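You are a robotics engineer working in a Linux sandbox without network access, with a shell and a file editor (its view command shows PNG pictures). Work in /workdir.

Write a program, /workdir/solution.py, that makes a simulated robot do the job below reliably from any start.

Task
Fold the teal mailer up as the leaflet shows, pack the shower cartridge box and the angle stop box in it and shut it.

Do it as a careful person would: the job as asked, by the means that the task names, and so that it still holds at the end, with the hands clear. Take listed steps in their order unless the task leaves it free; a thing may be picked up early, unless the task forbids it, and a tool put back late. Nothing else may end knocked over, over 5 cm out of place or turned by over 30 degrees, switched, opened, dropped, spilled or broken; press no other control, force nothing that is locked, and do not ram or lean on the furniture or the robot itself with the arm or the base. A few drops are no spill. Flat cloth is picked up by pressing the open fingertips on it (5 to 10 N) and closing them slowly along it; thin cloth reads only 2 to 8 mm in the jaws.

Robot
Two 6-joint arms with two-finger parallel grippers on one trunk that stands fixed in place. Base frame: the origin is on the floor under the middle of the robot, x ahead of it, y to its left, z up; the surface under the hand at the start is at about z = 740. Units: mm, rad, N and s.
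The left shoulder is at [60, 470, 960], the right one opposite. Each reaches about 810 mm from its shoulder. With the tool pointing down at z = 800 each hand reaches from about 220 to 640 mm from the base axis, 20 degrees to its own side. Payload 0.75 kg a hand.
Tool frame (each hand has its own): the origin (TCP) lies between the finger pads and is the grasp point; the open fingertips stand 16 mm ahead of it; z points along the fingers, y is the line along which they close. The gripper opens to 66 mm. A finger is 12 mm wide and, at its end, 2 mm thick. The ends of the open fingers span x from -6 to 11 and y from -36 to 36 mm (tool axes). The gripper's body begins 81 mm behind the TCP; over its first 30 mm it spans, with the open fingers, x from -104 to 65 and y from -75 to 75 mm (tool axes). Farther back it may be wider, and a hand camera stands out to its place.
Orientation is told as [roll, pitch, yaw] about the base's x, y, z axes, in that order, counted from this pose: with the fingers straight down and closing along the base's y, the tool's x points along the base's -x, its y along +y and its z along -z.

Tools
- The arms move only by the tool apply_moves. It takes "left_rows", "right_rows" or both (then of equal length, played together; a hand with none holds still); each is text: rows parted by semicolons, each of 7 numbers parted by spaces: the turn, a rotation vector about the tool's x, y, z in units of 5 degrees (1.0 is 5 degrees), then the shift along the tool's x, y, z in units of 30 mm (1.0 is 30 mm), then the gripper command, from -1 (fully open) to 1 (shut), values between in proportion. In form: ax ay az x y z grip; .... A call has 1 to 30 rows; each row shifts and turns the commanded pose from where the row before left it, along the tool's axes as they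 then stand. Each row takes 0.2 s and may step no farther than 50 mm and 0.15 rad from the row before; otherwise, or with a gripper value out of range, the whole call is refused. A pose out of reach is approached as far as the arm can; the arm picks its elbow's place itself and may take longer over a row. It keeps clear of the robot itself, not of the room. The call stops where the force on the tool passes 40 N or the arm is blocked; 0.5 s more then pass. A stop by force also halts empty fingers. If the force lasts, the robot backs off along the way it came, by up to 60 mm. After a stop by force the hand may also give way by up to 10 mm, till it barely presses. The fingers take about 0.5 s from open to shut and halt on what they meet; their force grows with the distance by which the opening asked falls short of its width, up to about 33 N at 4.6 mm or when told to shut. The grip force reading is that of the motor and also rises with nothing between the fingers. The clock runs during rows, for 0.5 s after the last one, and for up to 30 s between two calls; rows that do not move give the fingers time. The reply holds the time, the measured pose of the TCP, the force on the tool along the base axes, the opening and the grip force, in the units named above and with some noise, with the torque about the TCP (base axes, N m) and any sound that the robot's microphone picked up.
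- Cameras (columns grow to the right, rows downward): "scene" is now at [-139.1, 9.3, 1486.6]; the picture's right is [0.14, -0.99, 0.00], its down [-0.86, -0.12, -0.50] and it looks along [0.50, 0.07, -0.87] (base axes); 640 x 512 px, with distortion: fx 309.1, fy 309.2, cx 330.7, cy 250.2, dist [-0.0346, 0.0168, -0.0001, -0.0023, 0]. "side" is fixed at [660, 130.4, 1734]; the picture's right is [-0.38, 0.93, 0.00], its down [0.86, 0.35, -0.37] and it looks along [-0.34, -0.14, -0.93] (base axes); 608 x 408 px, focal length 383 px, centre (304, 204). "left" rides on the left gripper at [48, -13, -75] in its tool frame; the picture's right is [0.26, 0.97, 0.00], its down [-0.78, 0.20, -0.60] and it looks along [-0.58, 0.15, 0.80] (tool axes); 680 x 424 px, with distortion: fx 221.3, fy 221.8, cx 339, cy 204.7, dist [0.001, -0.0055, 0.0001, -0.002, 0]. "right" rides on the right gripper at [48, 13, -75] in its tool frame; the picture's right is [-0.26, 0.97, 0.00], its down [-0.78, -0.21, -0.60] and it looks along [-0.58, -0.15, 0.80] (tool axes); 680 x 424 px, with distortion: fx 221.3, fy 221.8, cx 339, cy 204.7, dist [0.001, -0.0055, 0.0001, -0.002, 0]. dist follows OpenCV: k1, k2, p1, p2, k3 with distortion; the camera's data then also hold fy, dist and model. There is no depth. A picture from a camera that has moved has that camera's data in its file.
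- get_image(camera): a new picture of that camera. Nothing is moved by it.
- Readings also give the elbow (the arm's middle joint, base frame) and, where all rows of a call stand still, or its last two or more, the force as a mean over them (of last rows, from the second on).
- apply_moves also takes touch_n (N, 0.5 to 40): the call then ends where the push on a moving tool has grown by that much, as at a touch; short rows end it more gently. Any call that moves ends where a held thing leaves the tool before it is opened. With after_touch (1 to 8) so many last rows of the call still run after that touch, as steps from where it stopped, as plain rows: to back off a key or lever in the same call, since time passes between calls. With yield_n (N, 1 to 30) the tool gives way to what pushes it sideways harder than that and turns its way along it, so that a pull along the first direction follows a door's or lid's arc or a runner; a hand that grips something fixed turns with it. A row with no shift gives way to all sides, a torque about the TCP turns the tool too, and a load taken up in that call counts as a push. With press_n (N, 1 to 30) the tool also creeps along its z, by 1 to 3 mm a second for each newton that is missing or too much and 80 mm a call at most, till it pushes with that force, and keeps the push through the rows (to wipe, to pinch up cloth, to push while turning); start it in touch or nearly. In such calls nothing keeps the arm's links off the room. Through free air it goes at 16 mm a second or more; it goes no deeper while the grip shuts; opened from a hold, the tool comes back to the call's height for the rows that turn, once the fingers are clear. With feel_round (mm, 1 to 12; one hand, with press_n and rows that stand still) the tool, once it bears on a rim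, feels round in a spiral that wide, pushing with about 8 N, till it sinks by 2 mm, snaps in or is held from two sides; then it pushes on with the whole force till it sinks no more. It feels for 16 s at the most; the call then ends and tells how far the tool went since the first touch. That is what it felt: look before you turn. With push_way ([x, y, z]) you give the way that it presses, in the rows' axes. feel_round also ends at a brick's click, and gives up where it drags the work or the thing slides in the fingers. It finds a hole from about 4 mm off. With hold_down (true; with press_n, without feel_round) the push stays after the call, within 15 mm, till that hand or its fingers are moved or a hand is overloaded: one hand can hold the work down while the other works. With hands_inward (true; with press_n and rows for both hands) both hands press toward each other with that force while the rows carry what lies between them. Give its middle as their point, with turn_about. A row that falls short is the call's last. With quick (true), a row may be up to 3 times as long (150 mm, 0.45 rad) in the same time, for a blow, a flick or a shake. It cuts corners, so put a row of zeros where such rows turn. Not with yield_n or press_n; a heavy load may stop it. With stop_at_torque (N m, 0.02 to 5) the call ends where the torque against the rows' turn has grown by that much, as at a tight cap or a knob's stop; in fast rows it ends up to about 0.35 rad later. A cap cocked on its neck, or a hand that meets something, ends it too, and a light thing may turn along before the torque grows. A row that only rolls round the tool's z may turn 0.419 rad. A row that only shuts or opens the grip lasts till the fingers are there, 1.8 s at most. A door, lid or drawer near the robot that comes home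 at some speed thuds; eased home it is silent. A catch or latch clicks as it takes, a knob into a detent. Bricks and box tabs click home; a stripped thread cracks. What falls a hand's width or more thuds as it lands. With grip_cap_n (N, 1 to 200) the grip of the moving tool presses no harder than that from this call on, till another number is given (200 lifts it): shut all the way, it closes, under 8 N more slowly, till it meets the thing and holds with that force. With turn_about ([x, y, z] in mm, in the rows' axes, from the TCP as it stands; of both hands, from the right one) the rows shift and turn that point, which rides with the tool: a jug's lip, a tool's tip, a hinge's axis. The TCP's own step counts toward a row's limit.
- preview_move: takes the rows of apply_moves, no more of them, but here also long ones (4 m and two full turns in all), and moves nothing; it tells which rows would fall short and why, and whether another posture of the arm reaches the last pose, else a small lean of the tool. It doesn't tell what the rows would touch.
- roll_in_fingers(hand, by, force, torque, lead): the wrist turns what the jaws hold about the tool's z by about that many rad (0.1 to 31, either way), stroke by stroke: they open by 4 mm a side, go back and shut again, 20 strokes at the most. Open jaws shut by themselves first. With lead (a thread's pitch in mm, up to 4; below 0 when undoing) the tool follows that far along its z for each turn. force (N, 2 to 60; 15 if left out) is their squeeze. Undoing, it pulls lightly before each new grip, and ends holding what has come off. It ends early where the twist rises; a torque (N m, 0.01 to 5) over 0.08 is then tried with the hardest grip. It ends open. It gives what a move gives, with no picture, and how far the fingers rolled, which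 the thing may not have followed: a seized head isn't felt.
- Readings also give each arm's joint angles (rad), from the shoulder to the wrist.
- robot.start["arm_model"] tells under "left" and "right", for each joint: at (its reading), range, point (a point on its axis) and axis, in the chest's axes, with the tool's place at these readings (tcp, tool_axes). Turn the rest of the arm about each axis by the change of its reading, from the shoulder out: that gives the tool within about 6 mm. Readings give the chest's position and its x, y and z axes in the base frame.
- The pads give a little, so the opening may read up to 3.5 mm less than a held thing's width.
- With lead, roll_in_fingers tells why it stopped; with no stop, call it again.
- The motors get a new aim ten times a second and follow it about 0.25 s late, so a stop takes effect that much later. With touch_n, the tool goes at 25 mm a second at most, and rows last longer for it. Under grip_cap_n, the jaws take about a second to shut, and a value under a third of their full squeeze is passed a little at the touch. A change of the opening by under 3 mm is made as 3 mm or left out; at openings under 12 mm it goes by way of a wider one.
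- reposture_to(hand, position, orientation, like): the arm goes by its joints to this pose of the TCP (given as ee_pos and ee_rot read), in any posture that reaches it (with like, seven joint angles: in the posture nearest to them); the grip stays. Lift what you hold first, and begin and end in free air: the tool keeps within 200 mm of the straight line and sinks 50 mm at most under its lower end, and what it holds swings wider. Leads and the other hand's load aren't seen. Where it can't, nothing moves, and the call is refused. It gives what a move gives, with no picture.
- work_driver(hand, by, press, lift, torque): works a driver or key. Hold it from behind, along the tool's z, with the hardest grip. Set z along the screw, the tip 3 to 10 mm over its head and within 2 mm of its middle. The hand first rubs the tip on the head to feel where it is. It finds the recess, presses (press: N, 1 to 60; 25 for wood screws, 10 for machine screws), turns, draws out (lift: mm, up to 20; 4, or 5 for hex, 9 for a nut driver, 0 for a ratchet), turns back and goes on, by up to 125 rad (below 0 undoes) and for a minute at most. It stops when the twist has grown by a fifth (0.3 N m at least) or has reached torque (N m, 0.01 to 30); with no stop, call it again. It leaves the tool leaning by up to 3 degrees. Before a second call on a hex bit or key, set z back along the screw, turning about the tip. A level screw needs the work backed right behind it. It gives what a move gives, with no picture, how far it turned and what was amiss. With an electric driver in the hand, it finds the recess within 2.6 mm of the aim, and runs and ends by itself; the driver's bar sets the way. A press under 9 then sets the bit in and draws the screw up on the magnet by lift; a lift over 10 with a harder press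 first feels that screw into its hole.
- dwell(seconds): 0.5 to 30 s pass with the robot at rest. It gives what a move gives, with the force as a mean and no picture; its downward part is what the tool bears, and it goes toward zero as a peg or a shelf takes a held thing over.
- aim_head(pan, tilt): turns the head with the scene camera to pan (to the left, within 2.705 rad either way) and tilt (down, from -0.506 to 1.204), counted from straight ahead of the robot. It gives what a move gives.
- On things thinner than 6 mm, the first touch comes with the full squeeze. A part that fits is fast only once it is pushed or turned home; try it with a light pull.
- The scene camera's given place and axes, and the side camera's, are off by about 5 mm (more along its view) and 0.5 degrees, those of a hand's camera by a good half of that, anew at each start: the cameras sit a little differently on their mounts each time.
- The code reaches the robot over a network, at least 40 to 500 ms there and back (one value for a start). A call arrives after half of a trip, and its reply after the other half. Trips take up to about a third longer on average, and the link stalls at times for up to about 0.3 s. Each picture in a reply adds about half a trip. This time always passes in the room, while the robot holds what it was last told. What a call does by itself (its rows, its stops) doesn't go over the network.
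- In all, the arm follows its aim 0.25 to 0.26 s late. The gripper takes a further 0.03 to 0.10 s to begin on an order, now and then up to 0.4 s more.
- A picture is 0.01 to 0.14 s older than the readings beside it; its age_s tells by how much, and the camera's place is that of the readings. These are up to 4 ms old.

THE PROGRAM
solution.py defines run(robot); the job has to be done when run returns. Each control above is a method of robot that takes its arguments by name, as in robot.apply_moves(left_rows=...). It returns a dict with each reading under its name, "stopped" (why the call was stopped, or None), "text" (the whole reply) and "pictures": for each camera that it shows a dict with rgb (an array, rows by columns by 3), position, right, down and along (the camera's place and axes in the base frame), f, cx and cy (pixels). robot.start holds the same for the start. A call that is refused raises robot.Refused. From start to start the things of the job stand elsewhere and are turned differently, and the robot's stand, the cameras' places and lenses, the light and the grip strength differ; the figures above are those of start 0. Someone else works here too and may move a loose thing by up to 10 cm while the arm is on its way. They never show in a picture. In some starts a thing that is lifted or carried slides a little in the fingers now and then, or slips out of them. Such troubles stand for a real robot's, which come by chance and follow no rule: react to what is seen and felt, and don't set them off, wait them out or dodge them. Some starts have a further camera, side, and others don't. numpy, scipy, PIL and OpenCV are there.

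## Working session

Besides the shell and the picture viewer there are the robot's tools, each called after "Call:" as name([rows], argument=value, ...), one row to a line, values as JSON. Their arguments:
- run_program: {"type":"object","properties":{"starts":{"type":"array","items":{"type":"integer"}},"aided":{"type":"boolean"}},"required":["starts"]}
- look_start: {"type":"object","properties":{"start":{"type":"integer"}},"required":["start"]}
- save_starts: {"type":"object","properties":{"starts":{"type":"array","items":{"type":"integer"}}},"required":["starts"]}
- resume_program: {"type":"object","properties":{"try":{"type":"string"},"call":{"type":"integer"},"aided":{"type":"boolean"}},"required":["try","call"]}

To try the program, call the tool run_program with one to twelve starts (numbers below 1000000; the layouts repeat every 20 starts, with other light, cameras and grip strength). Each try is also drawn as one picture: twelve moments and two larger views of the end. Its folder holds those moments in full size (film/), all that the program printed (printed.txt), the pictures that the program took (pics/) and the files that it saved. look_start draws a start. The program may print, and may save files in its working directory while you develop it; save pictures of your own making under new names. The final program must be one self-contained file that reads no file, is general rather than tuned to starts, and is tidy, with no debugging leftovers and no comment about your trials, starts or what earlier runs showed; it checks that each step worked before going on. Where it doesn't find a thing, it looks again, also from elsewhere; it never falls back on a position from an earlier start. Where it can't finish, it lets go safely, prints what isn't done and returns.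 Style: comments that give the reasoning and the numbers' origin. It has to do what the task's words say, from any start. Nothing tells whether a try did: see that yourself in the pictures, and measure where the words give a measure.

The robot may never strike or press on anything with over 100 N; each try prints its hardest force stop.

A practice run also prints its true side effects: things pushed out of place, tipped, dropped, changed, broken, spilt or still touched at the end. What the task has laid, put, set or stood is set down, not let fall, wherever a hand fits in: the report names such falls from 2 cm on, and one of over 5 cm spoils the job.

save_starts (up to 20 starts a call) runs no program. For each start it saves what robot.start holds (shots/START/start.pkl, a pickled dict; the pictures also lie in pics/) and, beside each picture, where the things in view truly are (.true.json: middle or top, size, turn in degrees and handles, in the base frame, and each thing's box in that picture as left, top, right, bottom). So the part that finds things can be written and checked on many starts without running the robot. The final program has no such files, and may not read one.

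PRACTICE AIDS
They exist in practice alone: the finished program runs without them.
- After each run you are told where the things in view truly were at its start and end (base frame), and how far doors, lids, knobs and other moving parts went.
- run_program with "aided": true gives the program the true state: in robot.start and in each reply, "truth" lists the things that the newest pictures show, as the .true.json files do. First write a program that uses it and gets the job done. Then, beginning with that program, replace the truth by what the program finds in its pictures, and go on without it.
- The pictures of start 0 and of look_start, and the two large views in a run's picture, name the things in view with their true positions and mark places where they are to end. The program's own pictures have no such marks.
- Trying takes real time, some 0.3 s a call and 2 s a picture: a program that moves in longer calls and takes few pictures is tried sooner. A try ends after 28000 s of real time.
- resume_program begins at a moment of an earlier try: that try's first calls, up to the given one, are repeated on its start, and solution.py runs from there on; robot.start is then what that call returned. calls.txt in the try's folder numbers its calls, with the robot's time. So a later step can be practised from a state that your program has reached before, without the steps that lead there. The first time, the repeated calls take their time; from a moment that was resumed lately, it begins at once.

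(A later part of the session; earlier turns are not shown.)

```bash
cd /workdir && cat dev/f_job.py
```

```text
# ------------------------------------------------------------------ the job
# Pairs of spots on small outer flaps, opposite each other.
FAR_SPOTS = [((-180, 0), (180, 0)), ((0, 228), (0, -76)), ((-112, -74), (112, 74)), ((112, -74), (-112, 74))]
# Here, with the front wall toward the robot, both arms reach every flap clear of the deck and the leaflet.
WORK_SPOT, WORK_YAW = vec(355, 0, TABLE), -90
# Beside the lanes in which the hands come in from the sides.
WAITING_SPOTS = {'left': vec(495, 335, TABLE), 'right': vec(495, -375, TABLE)}
TURNING_SPOT = vec(378, -40, TABLE)  # the turning blank clears the leaflet and both boxes here


def spring(angle):
    """Degrees by which a crease springs back from this bend.

    This card is elastic up to 17 degrees; held for half a minute, it keeps 0.64 of any bend beyond.
    """
    return min(angle, 10.6 + 0.36 * angle)


def strain(angle, rest):
    """A crease's moment at this angle, in N mm for each mm of its length.

    It levels off at 1.15: the front wall, 180 mm long, takes 4 N at its edge, 50 mm out.
    Forces below are this moment times the crease's length over the finger's lever.
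    """
    return 1.15 * np.clip((angle - rest) / spring(overbend(rest)), 0, 1)


def overbend(rest):
    """The bend from which a crease springs back to `rest`."""
    return 16.6 + rest / 0.64


class Job(Bot):
    """The steps of the job. Places on the card are given in the flat blank's own axes.

    `arm` does the work; `holder` keeps the light mailer down meanwhile, with 10 to 22 N, which
    is several times any push and well under the 40 N at which a call stops. Long strokes are played
    in parts, since the pause between two calls lets the soft arm catch up.
    """

    def __init__(self, robot):
        super().__init__(robot)
        self.boxes = (Box('shower cartridge box', (80, 36, 34), (1, -2, 0.5)),  # red
                      Box('angle stop box', (58, 44, 32), (0, 1, -2.1)))  # yellow
        self.views, self.troubled = [], False

    # --- looking
    def park(self, *arms):
        """Out of the head camera's way."""
        for arm in arms:
            arm.work_with(TIP)
        self.fly({arm: arm.swing_way(vec(330, -arm.side * 400, 960), slant(EY * arm.side, 80, arm.side), opening=OPEN)
                  for arm in arms})

    def view_way(self, arm, out, ahead, height, dip):
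        """The way to a pose beside the working spot from which the hand's camera sees the mailer."""
        R = frame(slant(EY * arm.side, dip, 1)[:, 2], EX)
        arm.work_with(TIP)
        return arm.swing_way(WORK_SPOT + vec(ahead, -arm.side * out, height), min((R, R @ rot(EZ, 180)), key=lambda R: R[2, 0]), opening=OPEN)

    def survey(self):
        """Look the mailer over with all three cameras; if they do not make it out, again from elsewhere."""
        self.sight.loosen()
        for pose, least in (((135, -20, 150, 65), 0.6), ((200, 0, 130, 50), 0.55), ((170, 20, 210, 70), 0.45)):
            ways = {arm: self.view_way(arm, *pose) for arm in self.arms if not arm.force.any()}
            self.fly(ways)
            self.views = [self.sight.view(camera) for camera in ('scene', 'left', 'right')]
            if self.sight.find(self.views, least):
                return
        raise Trouble('the cameras do not make out the mailer')

    def find_blank(self):
        """Find the flat blank with the head camera, turning the head if need be."""
        self.park(*self.arms)
        for pan, tilt in ((0, 0.9), (0.4, 1.05), (-0.4, 1.05), (0, 1.05)):
            if self.sight.find([self.sight.view('scene')], 0.6, anywhere=True):
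                return
            self.call('aim_head', pan=pan, tilt=tilt)
        raise Trouble('the flat mailer is not to be seen')

    def locate(self, box, arm):
        """Find a box with the head camera, or else with the hand's from above its side of the table."""
        self.park(arm)
        if box.find(self.sight.view('scene')):
            return
        for x, y in ((340, 320), (480, 320), (380, 150)):
            p = vec(x, -arm.side * y, TABLE + 220)
            arm.fly(arm.swing_way(p, self.upright(arm, p, EY)))
            if box.find(self.sight.view(arm.hand)):
                return
        raise Trouble(f'the {box.name} is not to be seen')

    def show_blank(self, arm):
        """Show a hand's camera the flat blank from several sides; gives the number of pictures that fit."""
        middle, s, seen = self.sight.point(*HUB), arm.side, 0
        spot = vec(np.clip(middle[0] - 50, 310, 390), np.clip(middle[1], -70, 70), TABLE)
        arm.work_with(TIP)
        # out to the side, forward, height, turn of the heading, dip, roll about the fingers
        for out, ahead, height, turn, dip, roll in (
                (90, -10, 150, 0, 85, 0), (60, 0, 80, -45, 80, -30), (60, 20, 70, 0, 55, -60),
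                (110, 0, 70, 0, 40, 0), (50, 30, 60, 20, 45, 0), (30, 10, 60, 10, 65, 50),
                (80, 0, 70, -10, 75, 85), (60, -20, 120, 0, 70, 10)):
            R = slant(heading(s * (90 + turn)), dip, s) @ rot(EZ, s * roll)
            try:
                arm.fly(arm.swing_way(spot + vec(ahead, -s * out, height), R))
            except Trouble as trouble:
                print(trouble)
                continue
            seen += self.sight.calibrate(arm.hand)
        self.park(arm)
        return seen

    def calibrate(self, arm):
        """Learn the arm's errors from the blank, which must lie still meanwhile."""
        sight = self.sight
        for tries_left in (2, 1, 0):
            before = sight.x.copy(), sight.P.copy()
            if self.show_blank(arm) >= 4 and (sight.confirms(sight.view('scene')) or not tries_left):
                return
            self.say('calibration repeated')
            sight.believe(*before)
            self.find_blank()
        raise Trouble(f'the {arm.hand} camera does not make out the blank')

    # --- holding and moving the mailer
    def touch_down(self, spots, push, opening=0):
        """Set the fingertips on the card; spots gives each arm its place and tool axes."""
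        for arm, (_, R) in spots.items():
            arm.work_with(TIP + 6 * EX if opening else TIP - EY * np.sign(R[2, 1]) * 2)
        self.fly({arm: arm.swing_way(p - 68 * R[:, 2] + 18 * EZ, R, opening=opening) for arm, (p, R) in spots.items()})
        self.fly({arm: [dict(p=p + 7 * EZ)] for arm, (p, _) in spots.items()}, within=2)
        self.play({arm: [dict(p=p, force=-2 * EZ, step=4), dict(force=-push * EZ, n=2)] for arm, (p, _) in spots.items()})

    def lift_off(self, arm, by=60):
        arm.fly([dict(n=2), dict(p=arm.p + 8 * EZ, step=4), dict(p=arm.p + by * EZ)])

    def drag(self, spots, shift, turn):
        """Shift and turn the blank about its hub under the fingertips, which grip it better than the table does."""
        sight, push = self.sight, 5
        hub = sight.point(*HUB)

        def carried(p, t):
            return hub + shift * t + rot(EZ, turn * t) @ (p - hub)

        self.touch_down(spots, push)
        # The card creeps behind the fingers by about an eighth of the way, more if they hurry.
        steps = np.linspace(0, 1.12 + 2 / max(abs(turn), np.linalg.norm(shift), 6), 3 + int(max(np.linalg.norm(shift) / 4, abs(turn) / 1.5)))
        self.play({arm: [dict(p=carried(p, t), force=push * (0.6 * unit(carried(p, t + 0.01) - carried(p, t)) - EZ))
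                         for t in steps[1:]] for arm, (p, _) in spots.items()})
        self.say('drag %s %.0f' % (shift, turn), *spots)
        self.unpin(*spots)
        sight.expect_place(carried(sight.centre(), 1), sight.yaw() + turn, 12, 6)

    def covered(self):
        """Whether the lid or its flap hangs over the folded box."""
        return 'front' in self.sight.fast and max(self.sight.angle('lid'), self.sight.angle('tuck')) > 25

    def placed(self, slack):
        """Nearer, the hands would meet the robot's deck; farther or aside, some poses are out of reach."""
        x, y, _ = self.sight.centre() - WORK_SPOT
        near = 35 if self.covered() else 12 if 'front' in self.sight.fast else 5  # the work moves up as the box grows
        return -near < x < 7 + 6 * slack and abs(y) < 10 + 4 * slack and abs(wrap(WORK_YAW - self.sight.yaw())) < 4 + 2 * slack

    def drag_blank(self):
        """One stroke that brings the flat blank nearer to the working pose."""
        sight = self.sight
        hub, left = sight.point(*HUB), wrap(WORK_YAW - sight.yaw())
        shift = (WORK_SPOT + rot(EZ, WORK_YAW) @ HUB if abs(left) <= 50 else TURNING_SPOT) - hub
        # One finger only shifts the blank; it takes two, far apart, to turn it.
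        if np.linalg.norm(shift) > 50 or abs(left) < 4:
            turn, spots = 0, {self.left if hub[1] + shift[1] / 2 > 0 else self.right: hub + CARD * EZ}
        else:
            turn = np.clip(left, -50, 50)
            pairs = [[sight.point(*spot, CARD) for spot in pair[::way]] for pair in FAR_SPOTS for way in (1, -1)]
            pair = max(pairs, key=lambda p: unit(p[0] - p[1]) @ heading(90 - 0.56 * turn))
            # Set down a little behind, the fingers creep over the middles of their flaps.
            spots = {arm: p - np.cross(EZ, p - hub) * np.radians(turn) / 16 for arm, p in zip(self.arms, pair)}
        # The hands lean away from the robot's deck at near spots, from the leaflet at far ones.
        self.drag({arm: (p, slant(heading(arm.side * (90 + (380 - p[0]) / 9)), 60, arm.side)) for arm, p in spots.items()}, shift, turn)

    def push_box(self, spots, push, opening, shift, turn):
        """Shift and turn the folded box with both hands; spots gives each its place, tool axes and way of pushing."""
        centre = self.sight.centre()

        def touch(arm, t, force=0, clear=0):
            (p, R, way), Q = spots[arm], rot(EZ, turn * t)
            return dict(p=centre + shift * t + Q @ (p - clear * way - centre), R=Q @ R, force=force * Q @ way)

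        for arm in self.arms:
            arm.work_with(TIP)
        self.fly({arm: arm.swing_way(p - 10 * way - 60 * R[:, 2] + 20 * EZ, R, opening=opening) for arm, (p, R, way) in spots.items()})
        self.fly({arm: [touch(arm, 0, clear=10)] for arm in self.arms}, within=2)
        steps = np.linspace(0, 1, 4 + int(max(np.linalg.norm(shift) / 4, abs(turn) / 1.5)))
        self.play({arm: [dict(touch(arm, 0, 1), n=2)] + [touch(arm, t, push) for t in steps] for arm in self.arms})
        self.say('box pushed', *self.arms)
        self.fly({arm: [dict(touch(arm, 1, clear=6), n=2), dict(p=touch(arm, 1, clear=10)['p'] - 90 * arm.R[:, 2])] for arm in self.arms})
        self.sight.expect_place(centre + shift, self.sight.yaw() + turn, 8, 4)

    def move_box(self):
        """Fingertips slip along the finished walls, so the box is pushed square-on: from the sides, then from behind."""
        sight = self.sight
        (ahead, aside, _), turn = WORK_SPOT - sight.centre(), wrap(WORK_YAW - sight.yaw())
        if abs(aside) > 6 or abs(turn) > 3:
            self.push_box({arm: (sight.point(arm.side * 98, 0, 30), self.abreast(arm, 35), -arm.side * sight.axes()[0])
                           for arm in self.arms}, 7, 56, aside * EY, turn)
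        if ahead < -5:
            self.push_box({arm: (sight.point(arm.side * 83, 58, 18), rot(EZ, 6 * arm.side) @ self.abreast(arm, 40), -EX)
                           for arm in self.arms}, 1, 0, ahead * EX, 0)

    def pin(self, arm, x, y, way, dip, push, flip=1):
        self.touch_down({arm: (self.sight.point(x, y, CARD), slant(way, dip, arm.side * flip))}, push)

    def abreast(self, arm, dip):
        """Tool axes for reaching in from the arm's own side, the fingers side by side, the bulky part on top."""
        X, Y, _ = self.sight.axes()
        R = frame(slant(-arm.side * X, dip, 1)[:, 2], Y)
        return min((R, R @ rot(EZ, 180)), key=lambda R: R[2, 0])

    def hold_flap(self, arm):
        """Hold the blank down by the flat outer wall on the arm's own side, between the ears."""
        if not arm.force.any():
            self.touch_down({arm: (self.sight.point(arm.side * 114, -13, CARD), self.abreast(arm, 41))}, 17, 48)

    def hold_floor(self, arm):
        """A lone, slanting fingertip may stick in the card and lift the blank; two side by side keep it down."""
        self.touch_down({arm: (self.sight.point(arm.side * 30, 25, CARD), self.abreast(arm, 41))}, 10, 30)

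    # --- the walls
    def pinch(self, arm, crease, out, length, start, end, up, helper=None, sink=0):
        """Fold a flap up with one hand: one fingertip pins the card, the other pad takes the flap's edge.

        crease: a point on it; out: the level way from there to the flap; start, end: the flap's angles;
        sink: how much lower than the table's top the outer fingertip is aimed.
        """
        back = 6  # from the crease to the pinning fingertip; the jaws then span 57 of their 66 mm
        pin, axis = crease - out * back + CARD * EZ, np.cross(out, EZ)
        along = max(length * sind(start) - 0.3, 0)

        def grasp(angle):
            """Tool axes and opening that keep the edge on the pad."""
            x, z = back + length * cosd(angle) + 1.5 * sind(angle), length * sind(angle) - 1.5 * cosd(angle) - 1.2 - sink
            tilt = np.degrees(np.arctan2(z, x) - np.arcsin(along / np.hypot(x, z)))
            return rot(axis, tilt) @ slant(-out, 90, up), np.sqrt(x * x + z * z - along ** 2) - 0.1 * along

        def pose(R, width):
            return dict(p=pin - R[:, 1] * up * (width - span) / 2, R=R)

        R, span = grasp(start)
        arm.work_with(TIP + EY * up * span / 2)
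        wide = min(span + 8, OPEN)
        over = pose(R, wide)['p']
        arm.fly(arm.swing_way(over + (25 + along) * EZ, R, opening=wide))
        arm.fly([dict(p=over + 5 * EZ)], within=1.2)
        arm.follow([dict(p=over, force=-2 * EZ, step=3), dict(force=-11 * EZ, n=2)])
        self.S['w'] = span  # DEV
        # A light grip: squeezed edge to edge, card buckles.
        arm.follow([dict(p=pin, opening=span - 11, n=5)], grip_cap_n=7)
        o = f'pinch s{sink} a{start:.1f} w{arm.gap():.1f}/{span:.1f} F{arm.felt()[2]:.0f} e{arm.where() - arm.p} r{np.degrees(logm(arm.true_pose()[1] @ arm.R.T))} |'  # DEV
        for i, angle in enumerate(np.linspace(start, end, 2 + int((end - start) / 11))[1:]):
            R, width = grasp(angle)
            self.S['w'] = width  # DEV
            arm.follow([dict(pose(R, width), opening=width - 12, n=2)], grip_cap_n=10 if i else 7)
            o += f' {angle:.0f}:{self.tr()} w{arm.gap() - width:.0f}'  # DEV
            if arm.gap() < width - 9:  # the edge has slipped off the pad
                break
        if helper:
            self.hold_floor(helper)
        self.S['w'] = 0  # DEV
        # Take the weight off first: a finger that opens while it presses digs into the card.
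        wide = min(arm.gap() + 12, OPEN)
        clear = pose(R, wide)['p'] + 5 * EZ
        arm.follow([dict(force=0 * EZ, opening=arm.gap(), n=2), dict(p=arm.p + 5 * EZ, n=2), dict(p=clear, opening=wide, n=2)])
< truncated lines 274-732 >
...ff = arm.where() - spot
            if abs(off @ X) < 1.9 and off[2] > -8:
                return
            aim = aim - 0.7 * np.clip(off @ X, -3, 3) * X
            self.unpin(arm)
        raise Trouble('the fingers do not find the rim')

    def twist(self, arm, panel, point, inward, top, hold):
        """Grip a flap by its faces and turn it about its crease with the wrist.

        point, inward: where the fingertips go and the way they point, on the flat blank.
        """
        sight = self.sight
        p, Q = sight.posed(panel, point, {panel: top / 2})
        held = min((frame(inward, way) for way in (EZ, -EZ)), key=lambda R: abs(arm.kin.posture(p, Q @ R)[5]))

        def pose(angle, back=0):
            p, Q = sight.posed(panel, point - back * held[:, 2], {panel: angle})
            return dict(p=p, R=Q @ held)

        start, rest = sight.angle(panel), top - spring(top)
        arm.work_with(TIP)
        arm.fly(arm.swing_way(**pose(start, 70), opening=36))
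        arm.fly([pose(start)], within=1.5)
        arm.follow([dict(opening=0, n=4)], grip_cap_n=200)
        self.say('gripped', arm)
        for part in np.array_split(np.linspace(start, top, 27), 3):
            arm.follow([pose(angle) for angle in part])
            self.say('twist %.0f' % part[-1], arm)
        self.hold(hold)
        arm.follow([pose(angle) for angle in np.linspace(top, rest, 12)])
        self.say('back', arm)
        arm.fly([dict(opening=20, n=3), pose(rest, 70)])
        sight.expect(panel, rest, 5)
        self.say('free')

    def fold_wing(self, arm):
        side, wing = arm.side, 'wing' + END[arm.side]
        # A wing must rest square or beyond to pass inside the rim; a second bend goes a little farther.
        top = 162 if self.sight.angle(wing) > 70 else 159
        self.twist(arm, wing, vec(side * 113, 170, CARD / 2), vec(-side * sind(20), -cosd(20), 0), top, 30)

    def start_tuck(self, arm):
        """Crease the tuck flap halfway only: its spring against the front wall is what keeps the lid shut."""
        side = arm.side
        self.twist(arm, 'tuck', vec(side * 62, 229, CARD / 2), vec(-side * cosd(10), -sind(10), 0), 100, 60)

    def push_lid(self, arm, top, push, hold):
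        """Push the lid down to `top` with the shut fingertips and hold it there."""
        sight = self.sight
        R, rest = self.abreast(arm, 75), sight.angle('lid')

        def touch(angle, clear=0):
            # While the lid is steep, its top edge meets the fingers' flank, 7 mm out from their tips.
            p, Q = sight.posed('lid', vec(arm.side * 4, 186, -clear - np.interp(angle, (0, 20, 80), (7, 3, 1.2))), {'lid': angle})
            return dict(p=p, force=Q[:, 2] * push * np.clip((angle - rest) / 15, 0, 1))

        arm.work_with(TIP)
        first = touch(rest, 10)['p']
        # The way behind the upright lid leads over the tuck flap's top.
        above = first + arm.side * 35 * sight.axes()[0] + np.interp(rest, (0, 45), (75, 50)) * EZ
        arm.fly([dict(p=np.r_[arm.p[:2], max(arm.p[2], above[2])])])
        arm.fly(arm.swing_way(above, R, opening=0))
        arm.fly([dict(p=first)], within=2)
        for part in np.array_split(np.linspace(rest, top, 30), 4):
            arm.follow([touch(angle) for angle in part])
            self.say('lid %.0f' % part[-1], arm)
        arm.insist(1.5, 8)
        self.say('insisted', arm)
        self.hold(hold)
        arm.follow([dict(touch(angle), force=0 * EZ) for angle in np.linspace(top, 30 if top < 90 else 80, 12)])
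        arm.fly([dict(p=arm.p + 70 * EZ)])
        self.say('off')

    def steer_tuck(self, arm):
        """Take the corner of lid and tuck flap between the fingertips and lead the flap in behind the front wall."""
        sight = self.sight
        X, Y, _ = sight.axes()
        x = -arm.side * 26  # beside the thumb notch, and near the other hand, lest the push turn the box
        upright, rests = self.abreast(arm, 75), (sight.angle('lid'), sight.angle('tuck'))
        hinge = sight.posed('lid', vec(x, 102.6, CARD / 2), {})[0]

        def straddle(lid, tuck, front, rear, room, clear=0):
            """front, rear: how far the fingertips are from the flap's and the lid's crease; room: the gap under the rear one."""
            angles = {'lid': lid, 'tuck': tuck}
            a, A = sight.posed('lid', vec(x, 102.6 + rear, -room), angles)
            b, B = sight.posed('tuck', vec(x, 202.1 + front, 0), angles)
            R = rot(X, np.degrees(np.arctan2((a - b) @ EZ, (a - b) @ Y))) @ upright
            # Aimed at the lid's crease, the push bends the flap alone.
            push = (hinge - b) / ((hinge - b) @ B[:, 2]) * strain(tuck, rests[1]) * 153 / front
            return dict(p=(a + b) / 2 - (1.2 + clear) * R[:, 2], R=R, opening=min(np.linalg.norm(a - b), OPEN),
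                        force=push + A[:, 2] * 2 * strain(lid, rests[0]))

        def follow_up(lid, y, roll, opening, push):
            """The rear fingertip on the lid at y, the hand rolled forward by `roll`."""
            p, Q = sight.posed('lid', vec(x, y, -1.2), {'lid': lid})
            return dict(p=p - rot(X, roll) @ Y * opening / 2, R=rot(X, roll) @ upright, opening=opening, force=Q[:, 2] * push, n=3)

        arm.work_with(TIP)
        # The front finger bends the flap before the rear one meets the lid: a lid that ran ahead
        # would shorten its lever. The flap clears the wall from 105 degrees on.
        stages = [(*rests, 37, 76, 5), (rests[0] + 4, rests[1] + 10, 36, 72, 6), (52, 80, 35, 64, 6), (52, 100, 35, 60, 5),
                  (53, 117, 35, 59, 3), (60, 117, 34, 59, 0), (66, 116, 33, 59, 0), (71, 115, 31, 59, 0)]
        first = straddle(*stages[0], 8)
        arm.fly(arm.swing_way(first['p'] + 40 * EZ, first['R'], opening=first['opening']))
        arm.fly([dict(p=first['p'])], within=1.5)
        for a, b in zip(stages, stages[1:]):
            arm.follow([straddle(*stage) for stage in np.linspace(a, b, 6)], grip_cap_n=200)
            self.say('steer %s' % np.array(b[:2]), *self.arms)
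            arm.insist(1.5, 6)
            self.say('insisted', arm)
        # The flap is now behind the wall. The front finger leaves it, and the rear one takes the lid on down.
        for stage in ((72, 162, 10, 40, 3), (72, 166, 0, 54, 3), (75, 176, 0, OPEN, 3),
                      (79, 176, 0, OPEN, 4), (83, 176, 0, OPEN, 5), (86, 176, 0, OPEN, 5)):
            arm.follow([follow_up(*stage)])
            self.say('follow %s' % (stage,), arm)
        self.hold(15)
        self.lift_off(arm)
        sight.expect('lid', 85, 8)
        sight.expect('tuck', 91, 8)
        self.say('off')

    # --- the steps, each tried until the pictures show it done
    def let_go(self):
        """Take all force off, put down what is held, and back both hands out the way they point."""
        for arm in self.arms:
            try:
                if arm.load and abs(arm.gap() - arm.load.size[1]) < 6:
                    spot = WAITING_SPOTS[arm.hand]
                    self.carry(arm, [dict(p=np.r_[arm.p[:2], TABLE + 90]), dict(p=spot + 90 * EZ), dict(p=spot + 45 * EZ)])
                    self.set_down(arm, spot)
            except Trouble as trouble:
                print(trouble)
            arm.load = None
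            arm.work_with(TIP)
            arm.from_here()
            clear = arm.p - 45 * arm.R[:, 2]
            ways = [[dict(force=0 * EZ, opening=arm.gap(), n=2), dict(opening=min(arm.gap() + 12, OPEN), n=3)]]
            if arm.p[2] < TABLE + 145:
                ways += [[dict(p=clear, step=10)], [dict(p=np.r_[clear[:2], max(clear[2], TABLE + 150)])]]
            for way in ways:
                try:
                    arm.follow(way)
                except Trouble as trouble:
                    print(trouble)

    def repeat(self, what, done, act, tries, look=None, at_least=0):
        """done(slack) tells whether the step is done; after the last try a little less will do."""
        for tried in range(tries):
            if tried >= at_least and done(0):
                return
            print(what)
            try:
                act()
            except Trouble as trouble:
                print(f'{what}: {trouble}')
                self.troubled = True
                self.let_go()
            (look or self.survey)()
            self.note(what)  # DEV
        if not done(1):
            raise Trouble(what + ' did not work')

    def put_back(self):
        """Bring the mailer back to its working pose if it has wandered."""
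        sight, least, self.troubled = self.sight, int(not self.troubled), False
        move = self.move_box if self.covered() else self.slide if sight.angle('front') > 60 else self.drag_blank
        try:
            if not any(arm.force.any() for arm in self.arms):
                self.repeat('putting the mailer back', lambda slack: self.placed(max(slack, least)), move, 3)
        except Trouble as trouble:
            print(trouble)

    def step(self, what, done, act, tries):
        """Like repeat, for work that needs the mailer in its place."""
        def attempt():
            self.put_back()
            act()

        self.repeat(what, done, attempt, tries)

    def bent(self, least, *panels):
        return lambda slack: all(self.sight.angle(panel) >= least - 4 * slack for panel in panels)

    def pinch_front(self, sink):
        sight = self.sight
        start = max(sight.angle('front'), 0)
        self.pinch(self.right, sight.point(74, -51.5, 0), -sight.axes()[1], 50.5, start, 40 if start < 4 else 52, 1, self.left, sink * (start < 4))
        sight.expect('front', 5 if start < 4 else 20, 10)

    def pinch_side(self, arm):
        sight, side = self.sight, arm.side
        self.pinch(arm, sight.point(side * 148, -22, 0), sight.axes()[0] * side, 51.8, 0, 36, -side)
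        for name, angle in (('outer', 2), ('rim', 2), ('inner', 8)):
            sight.expect(name + END[side], angle, 2 + angle / 3)

    def fold_side(self, arm, holder):
        """Steps 4 and 5 of the leaflet for one side: the outer wall up, the inner wall over the ears and into its slot."""
        sight, side = self.sight, arm.side
        names = [name + END[side] for name in ('outer', 'rim', 'inner')]

        def lifted(slack):
            return self.side_edge(side, map(sight.angle, names))[0][2] > TABLE + 4 - 2 * slack

        def pin():
            self.pin(holder, -side * 45, -22, sight.axes()[0] * side, 72, 15, -1)

        def stand():
            self.make_room(self.boxes[side > 0], arm)
            pin()
            self.raise_side(arm, holder)
            self.unpin(holder)

        def roll():
            if sight.angle('outer' + END[-side]) > 60:
                pin()
                self.roll_side(arm, holder, [])
            else:
                self.roll_side(arm, holder, self.hold_ears(holder))

        self.step('lifting the edge of the%s side' % END[side], lifted, lambda: self.pinch_side(arm), 6)
        self.step('raising the%s outer wall' % END[side], self.bent(38, names[0]), stand, 4)
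        # The inner wall hardly shows, teal on teal. But only its tab in the slot keeps the outer wall
        # upright, which otherwise springs back to some 55 degrees.
        self.step('rolling the%s inner wall in' % END[side], self.bent(82, names[0]), roll, 4)
        sight.settle({name + END[side]: 89.5 for name in ('outer', 'rim', 'inner', 'front ear', 'back ear')})

    def fold_box(self):
        """Steps 1 to 5 of the leaflet."""
        left, right = self.arms
        self.find_blank()
        for arm in self.arms:
            self.calibrate(arm)
        for box, arm in zip(self.boxes, self.arms):
            self.make_room(box, arm)
        self.survey()
        self.repeat('placing the blank', self.placed, self.drag_blank, 14)
        # The pad must take the 3 mm edge low down, and the hand's tilt is known to a degree only, so the aim varies.
        sinks = itertools.cycle((0.6, 1.3, 2.0, 0))
        self.step('lifting the front wall', self.bent(19, 'front'), lambda: self.pinch_front(next(sinks)), 12)
        # 133 degrees leave a wall at about 78; any farther, its flat ears would run into the side flaps.
        self.step('raising the front wall', self.bent(70, 'front'), lambda: self.push_front(right, left, 133), 3)
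        self.step('lifting the back wall', self.bent(14, 'back'), lambda: self.start_back(right, left), 3)
        self.step('raising the back wall', self.bent(70, 'back'), lambda: self.push_back(right, left, 133), 3)
        for arm, holder in ((right, left), (left, right)):
            ears = [wall + ' ear' + END[arm.side] for wall in ('front', 'back')]
            self.step('folding the%s ears in' % END[arm.side], self.bent(72, *ears), lambda: self.push_ears(arm, holder), 3)
        for arm, holder in ((right, left), (left, right)):
            self.fold_side(arm, holder)
        self.sight.settle({'front': 89.5, 'back': 89.5})
        self.seat_rims()
        self.survey()

    def pack(self):
        """The long box lies lengthwise on the left, the short one across on the right, with room for the fingers."""
        for box, arm, x, closing in zip(self.boxes, self.arms, (-29, 46), (1, 0)):
            self.step(f'packing the {box.name}', lambda slack: self.packed(box), lambda: self.put_in(box, arm, x, closing), 5)

    def shut_box(self):
        """Steps 6 and 7 of the leaflet."""
        left, right = self.arms
        sight = self.sight

        def held(holder, x, push, act):
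            """x: 85 is the rim's inner edge; 90.4, its middle, leaves the wing room to come down."""
            self.steady(holder, x, push)
            act()
            self.unpin(holder)

        def crease_lid():
            """Leave the lid half shut, where one hand can span both it and the flap."""
            self.push_lid(left, 82, 3, 30)
            sight.expect('lid', 48, 5)

        def tuck_in():
            if sight.angle('tuck') < 44:
                held(right, 85, 14, lambda: self.start_tuck(left))
            elif sight.angle('lid') < 38:
                held(right, 90.4, 18, crease_lid)
            else:
                held(right, 90.4, 22, lambda: self.steer_tuck(left))

        def press_home():
            self.park(right)
            self.push_lid(left, 91, 5, 30)
            sight.expect('lid', 90, 3)

        def shut(least):
            return lambda slack: sight.angle('lid') > least - 3 * slack and sight.angle('tuck') > 65

        for arm, holder in ((right, left), (left, right)):
            wing = 'wing' + END[arm.side]
            self.step('folding the%s wing' % END[arm.side], self.bent(89, wing), lambda: held(holder, 85, 14, lambda: self.fold_wing(arm)), 3)
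            sight.settle({wing: 91})
        self.step('tucking the lid in', shut(70), tuck_in, 9)
        self.repeat('pressing the lid home', shut(86), press_home, 3, at_least=1)
```

```bash
cd /workdir && sed -n 268,300p dev/f_job.py && sed -n 110,229p dev/c_arm.py && cat dev/e_bot.py
```

```text
            self.hold_floor(helper)
        self.S['w'] = 0  # DEV
        # Take the weight off first: a finger that opens while it presses digs into the card.
        wide = min(arm.gap() + 12, OPEN)
        clear = pose(R, wide)['p'] + 5 * EZ
        arm.follow([dict(force=0 * EZ, opening=arm.gap(), n=2), dict(p=arm.p + 5 * EZ, n=2), dict(p=clear, opening=wide, n=2)])
        arm.fly([dict(p=arm.p + 55 * EZ)])
        if helper:
            self.unpin(helper)
        self.say(o)

    def sweep(self, arm, holder, way):
        """Play a way with forces, the holder bracing against their level part."""
        down, ways = holder.force[2] * EZ, {arm: [dict(point, n=1, step=50) for point in way]}
        if down.any():
            ways[holder] = [dict(force=down - 0.4 * point['force'] * vec(1, 1, 0)) for point in way]
        self.play(ways)

    def hold(self, seconds):
        """A crease that is held bent springs back less."""
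        for start in range(0, seconds, 30):
            self.call('dwell', seconds=min(seconds - start, 30))

    def hold_front(self, arm, x, lean=18):
        """Grip the upright front wall by its faces; returns the grip's place and axes."""
        sight = self.sight
        p = sight.posed('front', vec(x, -80, CARD / 2), {})[0]
        Q = sight.posed('front', EZ, {'front': max(sight.angle('front'), 80)})[1]
        down = rot(Q[:, 2], lean * arm.side) @ Q[:, 1]
        R = min((frame(down, Q[:, 2] * s) for s in (1, -1)), key=lambda R: abs(arm.kin.posture(p, R)[5]))
        arm.work_with(TIP)
        arm.fly(arm.swing_way(p - 55 * down, R, opening=28))
        arm.fly([dict(p=p)], within=2)
  # DEV
    def from_here(self):
        """Plan on from where the hand has got to, not from where it was sent."""
        self.q, self.p, self.R = self.read_joints(), self.where(), self.true_pose()[1]

    def restart(self):
        """After a stop the robot takes the measured pose as its command."""
        self.from_here()
        self.sent, self.aim = self.read_pose(), self.q.copy()
        self.force, self.extra, self.lean, self.give = np.zeros(3), np.zeros(3), np.zeros(6), np.zeros(6)

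    def work_with(self, tip):
        """Make this point of the tool the working point."""
        self.p, self.tip = self.p + self.R @ (tip - self.tip), tip

    def row(self, p, R, opening):
        """The row that takes the command toward this pose, as far as a row may."""
        p0, R0 = self.sent
        turn = logm(R0.T @ R)
        part = 1 / max(1, np.linalg.norm(p - p0) / 49, np.linalg.norm(turn) / 0.147)
        self.sent = p0 + (p - p0) * part, R0 @ expm(turn * part)
        values = np.r_[np.degrees(turn) / 5 * part, (p - p0) @ R0 / 30 * part, np.clip(1 - 2 * opening / OPEN, -1, 1)]
        return ' '.join('%.5f' % v for v in values)

    def solve(self, p, R, near):
        """The joint readings at which the working point truly has this pose."""
        q, left = self.kin.inverse(p - R @ self.tip, R, near + self.offsets)
        if left > 0.5 or not self.kin.allows(q - self.offsets):
            raise OutOfReach(f'the {self.hand} hand cannot reach {np.round(p)}')
        return q - self.offsets

    def plan(self, way):
        """Commands, one a row, through the waypoints: dicts of p, R, opening, force, step (mm a row), n (rows)."""
        before, commands = dict(self.__dict__), []
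        try:
            for point in way:
                p0, R0, f0 = self.p, self.R, self.force
                p1, R1, f1 = point.get('p', p0), point.get('R', R0), point.get('force', f0)
                self.opening = point.get('opening', self.opening)
                turn = logm(R0.T @ R1)
                # A row may carry the TCP 50 mm and 0.15 rad; the rest is room for the corrections.
                n = int(np.ceil(max(point.get('n', 1), np.linalg.norm(p1 - p0) / point.get('step', 25),
                                    np.linalg.norm(p1 - p0 - (R1 - R0) @ self.tip) / 34,
                                    np.linalg.norm(turn) / 0.1) - 1e-6))
                for t in np.arange(1, n + 1) / n:
                    commands += self.step_to(p0 + (p1 - p0) * t, R0 @ expm(turn * t), f0 + (f1 - f0) * t)
                self.p, self.R, self.force = p1, R1, f1
        except OutOfReach:
            self.__dict__.update(before)
            raise
        return commands

    def step_to(self, p, R, force):
        """The commands that take the working point to this nearby pose, pressing with this force."""
        q = self.solve(p, R, self.q)
        if np.abs(q - self.q).max() > 0.35:
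            raise OutOfReach(f'the {self.hand} wrist would whip round at {np.round(p)}')
        _, _, axes, points = self.kin.forward(q + self.offsets)
        give = np.cross(axes, p - points) @ (force + self.extra * force.any()) / STIFFNESS
        # Friction acts against the way a joint last went; it flips within a milliradian.
        self.lean = np.clip(self.lean + (q - self.q + 0.3 * (give - self.give)) / 0.001, -1, 1)
        self.lag_cov = self.lag_cov + np.diag([np.abs(q - self.q).max() * 0.006 ** 2, 0])
        self.q, self.give = q, give
        before, self.aim = self.aim, q + self.lag[:, 0] + self.lean * self.lag[:, 1] + give
        (p0, R0), (p1, R1) = self.kin.forward(before)[:2], self.kin.forward(self.aim)[:2]
        n = int(max(np.linalg.norm(p1 - p0) / 48, np.linalg.norm(logm(R0.T @ R1)) / 0.145)) + 1
        return [self.command(before + (self.aim - before) * (i + 1) / n) for i in range(n)]

    def command(self, aim):
        return *self.kin.forward(aim)[:2], self.opening

    def learn(self, q_before):
        """Kalman step for each joint that has just slid to rest in free air."""
        q = self.read_joints()
        for j in range(6):
            if abs(q[j] - q_before[j]) > 0.003 and abs(self.lean[j]) == 1:
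                h, P = vec(1, self.lean[j]), self.lag_cov[j]
                gain = P @ h / (h @ P @ h + 0.002 ** 2)
                self.lag[j] += gain * (self.aim[j] - q[j] - h @ self.lag[j])
                P -= np.outer(gain, h @ P)

    def follow(self, way, **options):
        self.bot.play({self: way}, **options)

    def fly(self, way, within=None):
        """Follow the way through free air; with `within`, nudge until that near its end."""
        self.bot.fly({self: way}, within)

    def insist(self, within, most):
        """In touch: push on, by up to `most` N more than planned, till the tip is that near its place."""
        for _ in range(3):
            short = self.p - self.where()
            if np.linalg.norm(short) < within:
                return True
            self.q = self.read_joints()
            _, _, axes, points = self.kin.forward(self.q + self.offsets)
            levers = np.cross(axes, self.p - points)
            extra = self.extra + 0.7 * np.linalg.solve(levers.T @ (levers / STIFFNESS[:, None]), short)
            self.extra = extra / max(1, np.linalg.norm(extra) / most)
            self.follow([{}])
        return np.linalg.norm(self.p - self.where()) < within

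    def swing_way(self, p, R, **point):
        """Waypoints that turn all joints evenly, which no wrist singularity can upset."""
        q0, q1 = self.q, self.solve(p, R, self.kin.posture(p - R @ self.tip, R) - self.offsets)
        n = int(np.abs(q1 - q0).max() / 0.055) + 1
        poses = [self.kin.forward(q0 + (q1 - q0) * i / n + self.offsets)[:2] for i in range(1, n + 1)]
        return [dict(point, p=tcp + Q @ self.tip, R=Q, step=40) for tcp, Q in poses]

    def fingers(self):
        """Corner points of both fingers in the base frame."""
        p, R = self.true_pose()
        return [p + ((FINGER + EY * self.gap() / 2) * vec(1, s, 1)) @ R.T for s in (1, -1)]

    def links(self):
        """Rough convex bodies of the gripper's body, the forearm and the upper arm."""
        p, R, _, points = self.kin.forward(self.read_joints() + self.offsets)
        cube = block(*[(-32, 32)] * 3)
        return [p + part @ R.T for part in BODY] + [np.r_[points[i] + cube, points[j] + cube] for i, j in ((1, 2), (2, 4))]


# ------------------------------------------------------------------ the robot as a whole
class Bot:
    """Both arms, the cameras, and the calls to the robot."""

    def __init__(self, robot):
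        self.robot, self.reading = robot, robot.start
        self.arms = self.left, self.right = Arm(self, 'left'), Arm(self, 'right')
        self.sight = Sight(self)

    def arm(self, hand):
        return self.left if hand == 'left' else self.right

    def call(self, control, **arguments):
        reply = getattr(self.robot, control)(**arguments)
        if 'left_ee_pos' in reply:
            self.reading = reply
        return reply

    def picture(self, camera):
        return self.call('get_image', camera=camera)['pictures'][camera]

    def play(self, ways, **options):
        """Take each arm along its way, together."""
        before = {arm: dict(arm.__dict__) for arm in ways}
        try:
            plans = {arm: arm.plan(way) for arm, way in ways.items()}
        except OutOfReach:
            for arm in ways:
                arm.__dict__.update(before[arm])
            raise
        count, done = max(map(len, plans.values())), 0
        for _ in range(count + 3):
            sent = {arm: arm.sent for arm in plans}
            rows = {arm.hand + '_rows': ';'.join(arm.row(*plan[min(i, len(plan) - 1)]) for i in range(done, min(done + 30, count)))
                    for arm, plan in plans.items()}
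            try:
                reply, options = self.call('apply_moves', **rows, **options), {}
            except self.robot.Refused as refusal:
                for arm in plans:
                    arm.sent = sent[arm]
                    arm.from_here()
                raise Trouble(f'a move was refused: {refusal}')
            if 'left the tool' in (reply['stopped'] or '') and not any(arm.load for arm in ways):
                # Card sliding past a finger counts as a loss. Any stop slackens both arms, so both go on.
                for arm in self.arms:
                    arm.sent = arm.read_pose()
                    plans.setdefault(arm, [arm.command(arm.aim)])
                done += max(int(re.search(r'row (\d+)', reply['text']).group(1)), 1)
                count = max(count, done + 2)
            elif reply['stopped'] or 'short' in reply['text']:
                for arm in self.arms:
                    arm.restart()
                raise Trouble(reply['stopped'] or 'a move fell short')
            else:
                done += 30
            if done >= count:
                break

    def fly(self, ways, within=None):
        """Play ways through free air, with no force; these moves also teach the joints' friction."""
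        for arm in ways:
            arm.extra = np.zeros(3)
        for _ in range(4):
            before = {arm: arm.read_joints() for arm in ways}
            self.play({arm: [dict(way[0], force=np.zeros(3))] + way[1:] for arm, way in ways.items()})
            for arm in ways:
                arm.learn(before[arm])
            ways = {arm: [{}] for arm in ways if within and np.linalg.norm(arm.where() - arm.p) > within}
            if not ways:
                break
            for arm in ways:
                arm.q = arm.read_joints()
```

```bash
cd /workdir && ls runs | tail -8 && grep -h "pinch s" runs/*064*/printed.txt 2>/dev/null | cut -c1-220 | head -70
```

```text
064_start1001
064_start1002
064_start1004
064_start1005
064_start1010
064_start1012
064_start1013
064_start1017
```

```bash
cd /workdir && for r in runs/064_*; do echo $r; grep -h "pinch s" $r/printed.txt | sed 's/.*pinch s/s/' | cut -c1-200 | grep -v "^s0 a0.0 w..../5[89]" | head -14; done
```

```text
runs/064_start1001
runs/064_start1002
runs/064_start1004
runs/064_start1005
runs/064_start1010
runs/064_start1012
runs/064_start1013
runs/064_start1017
```

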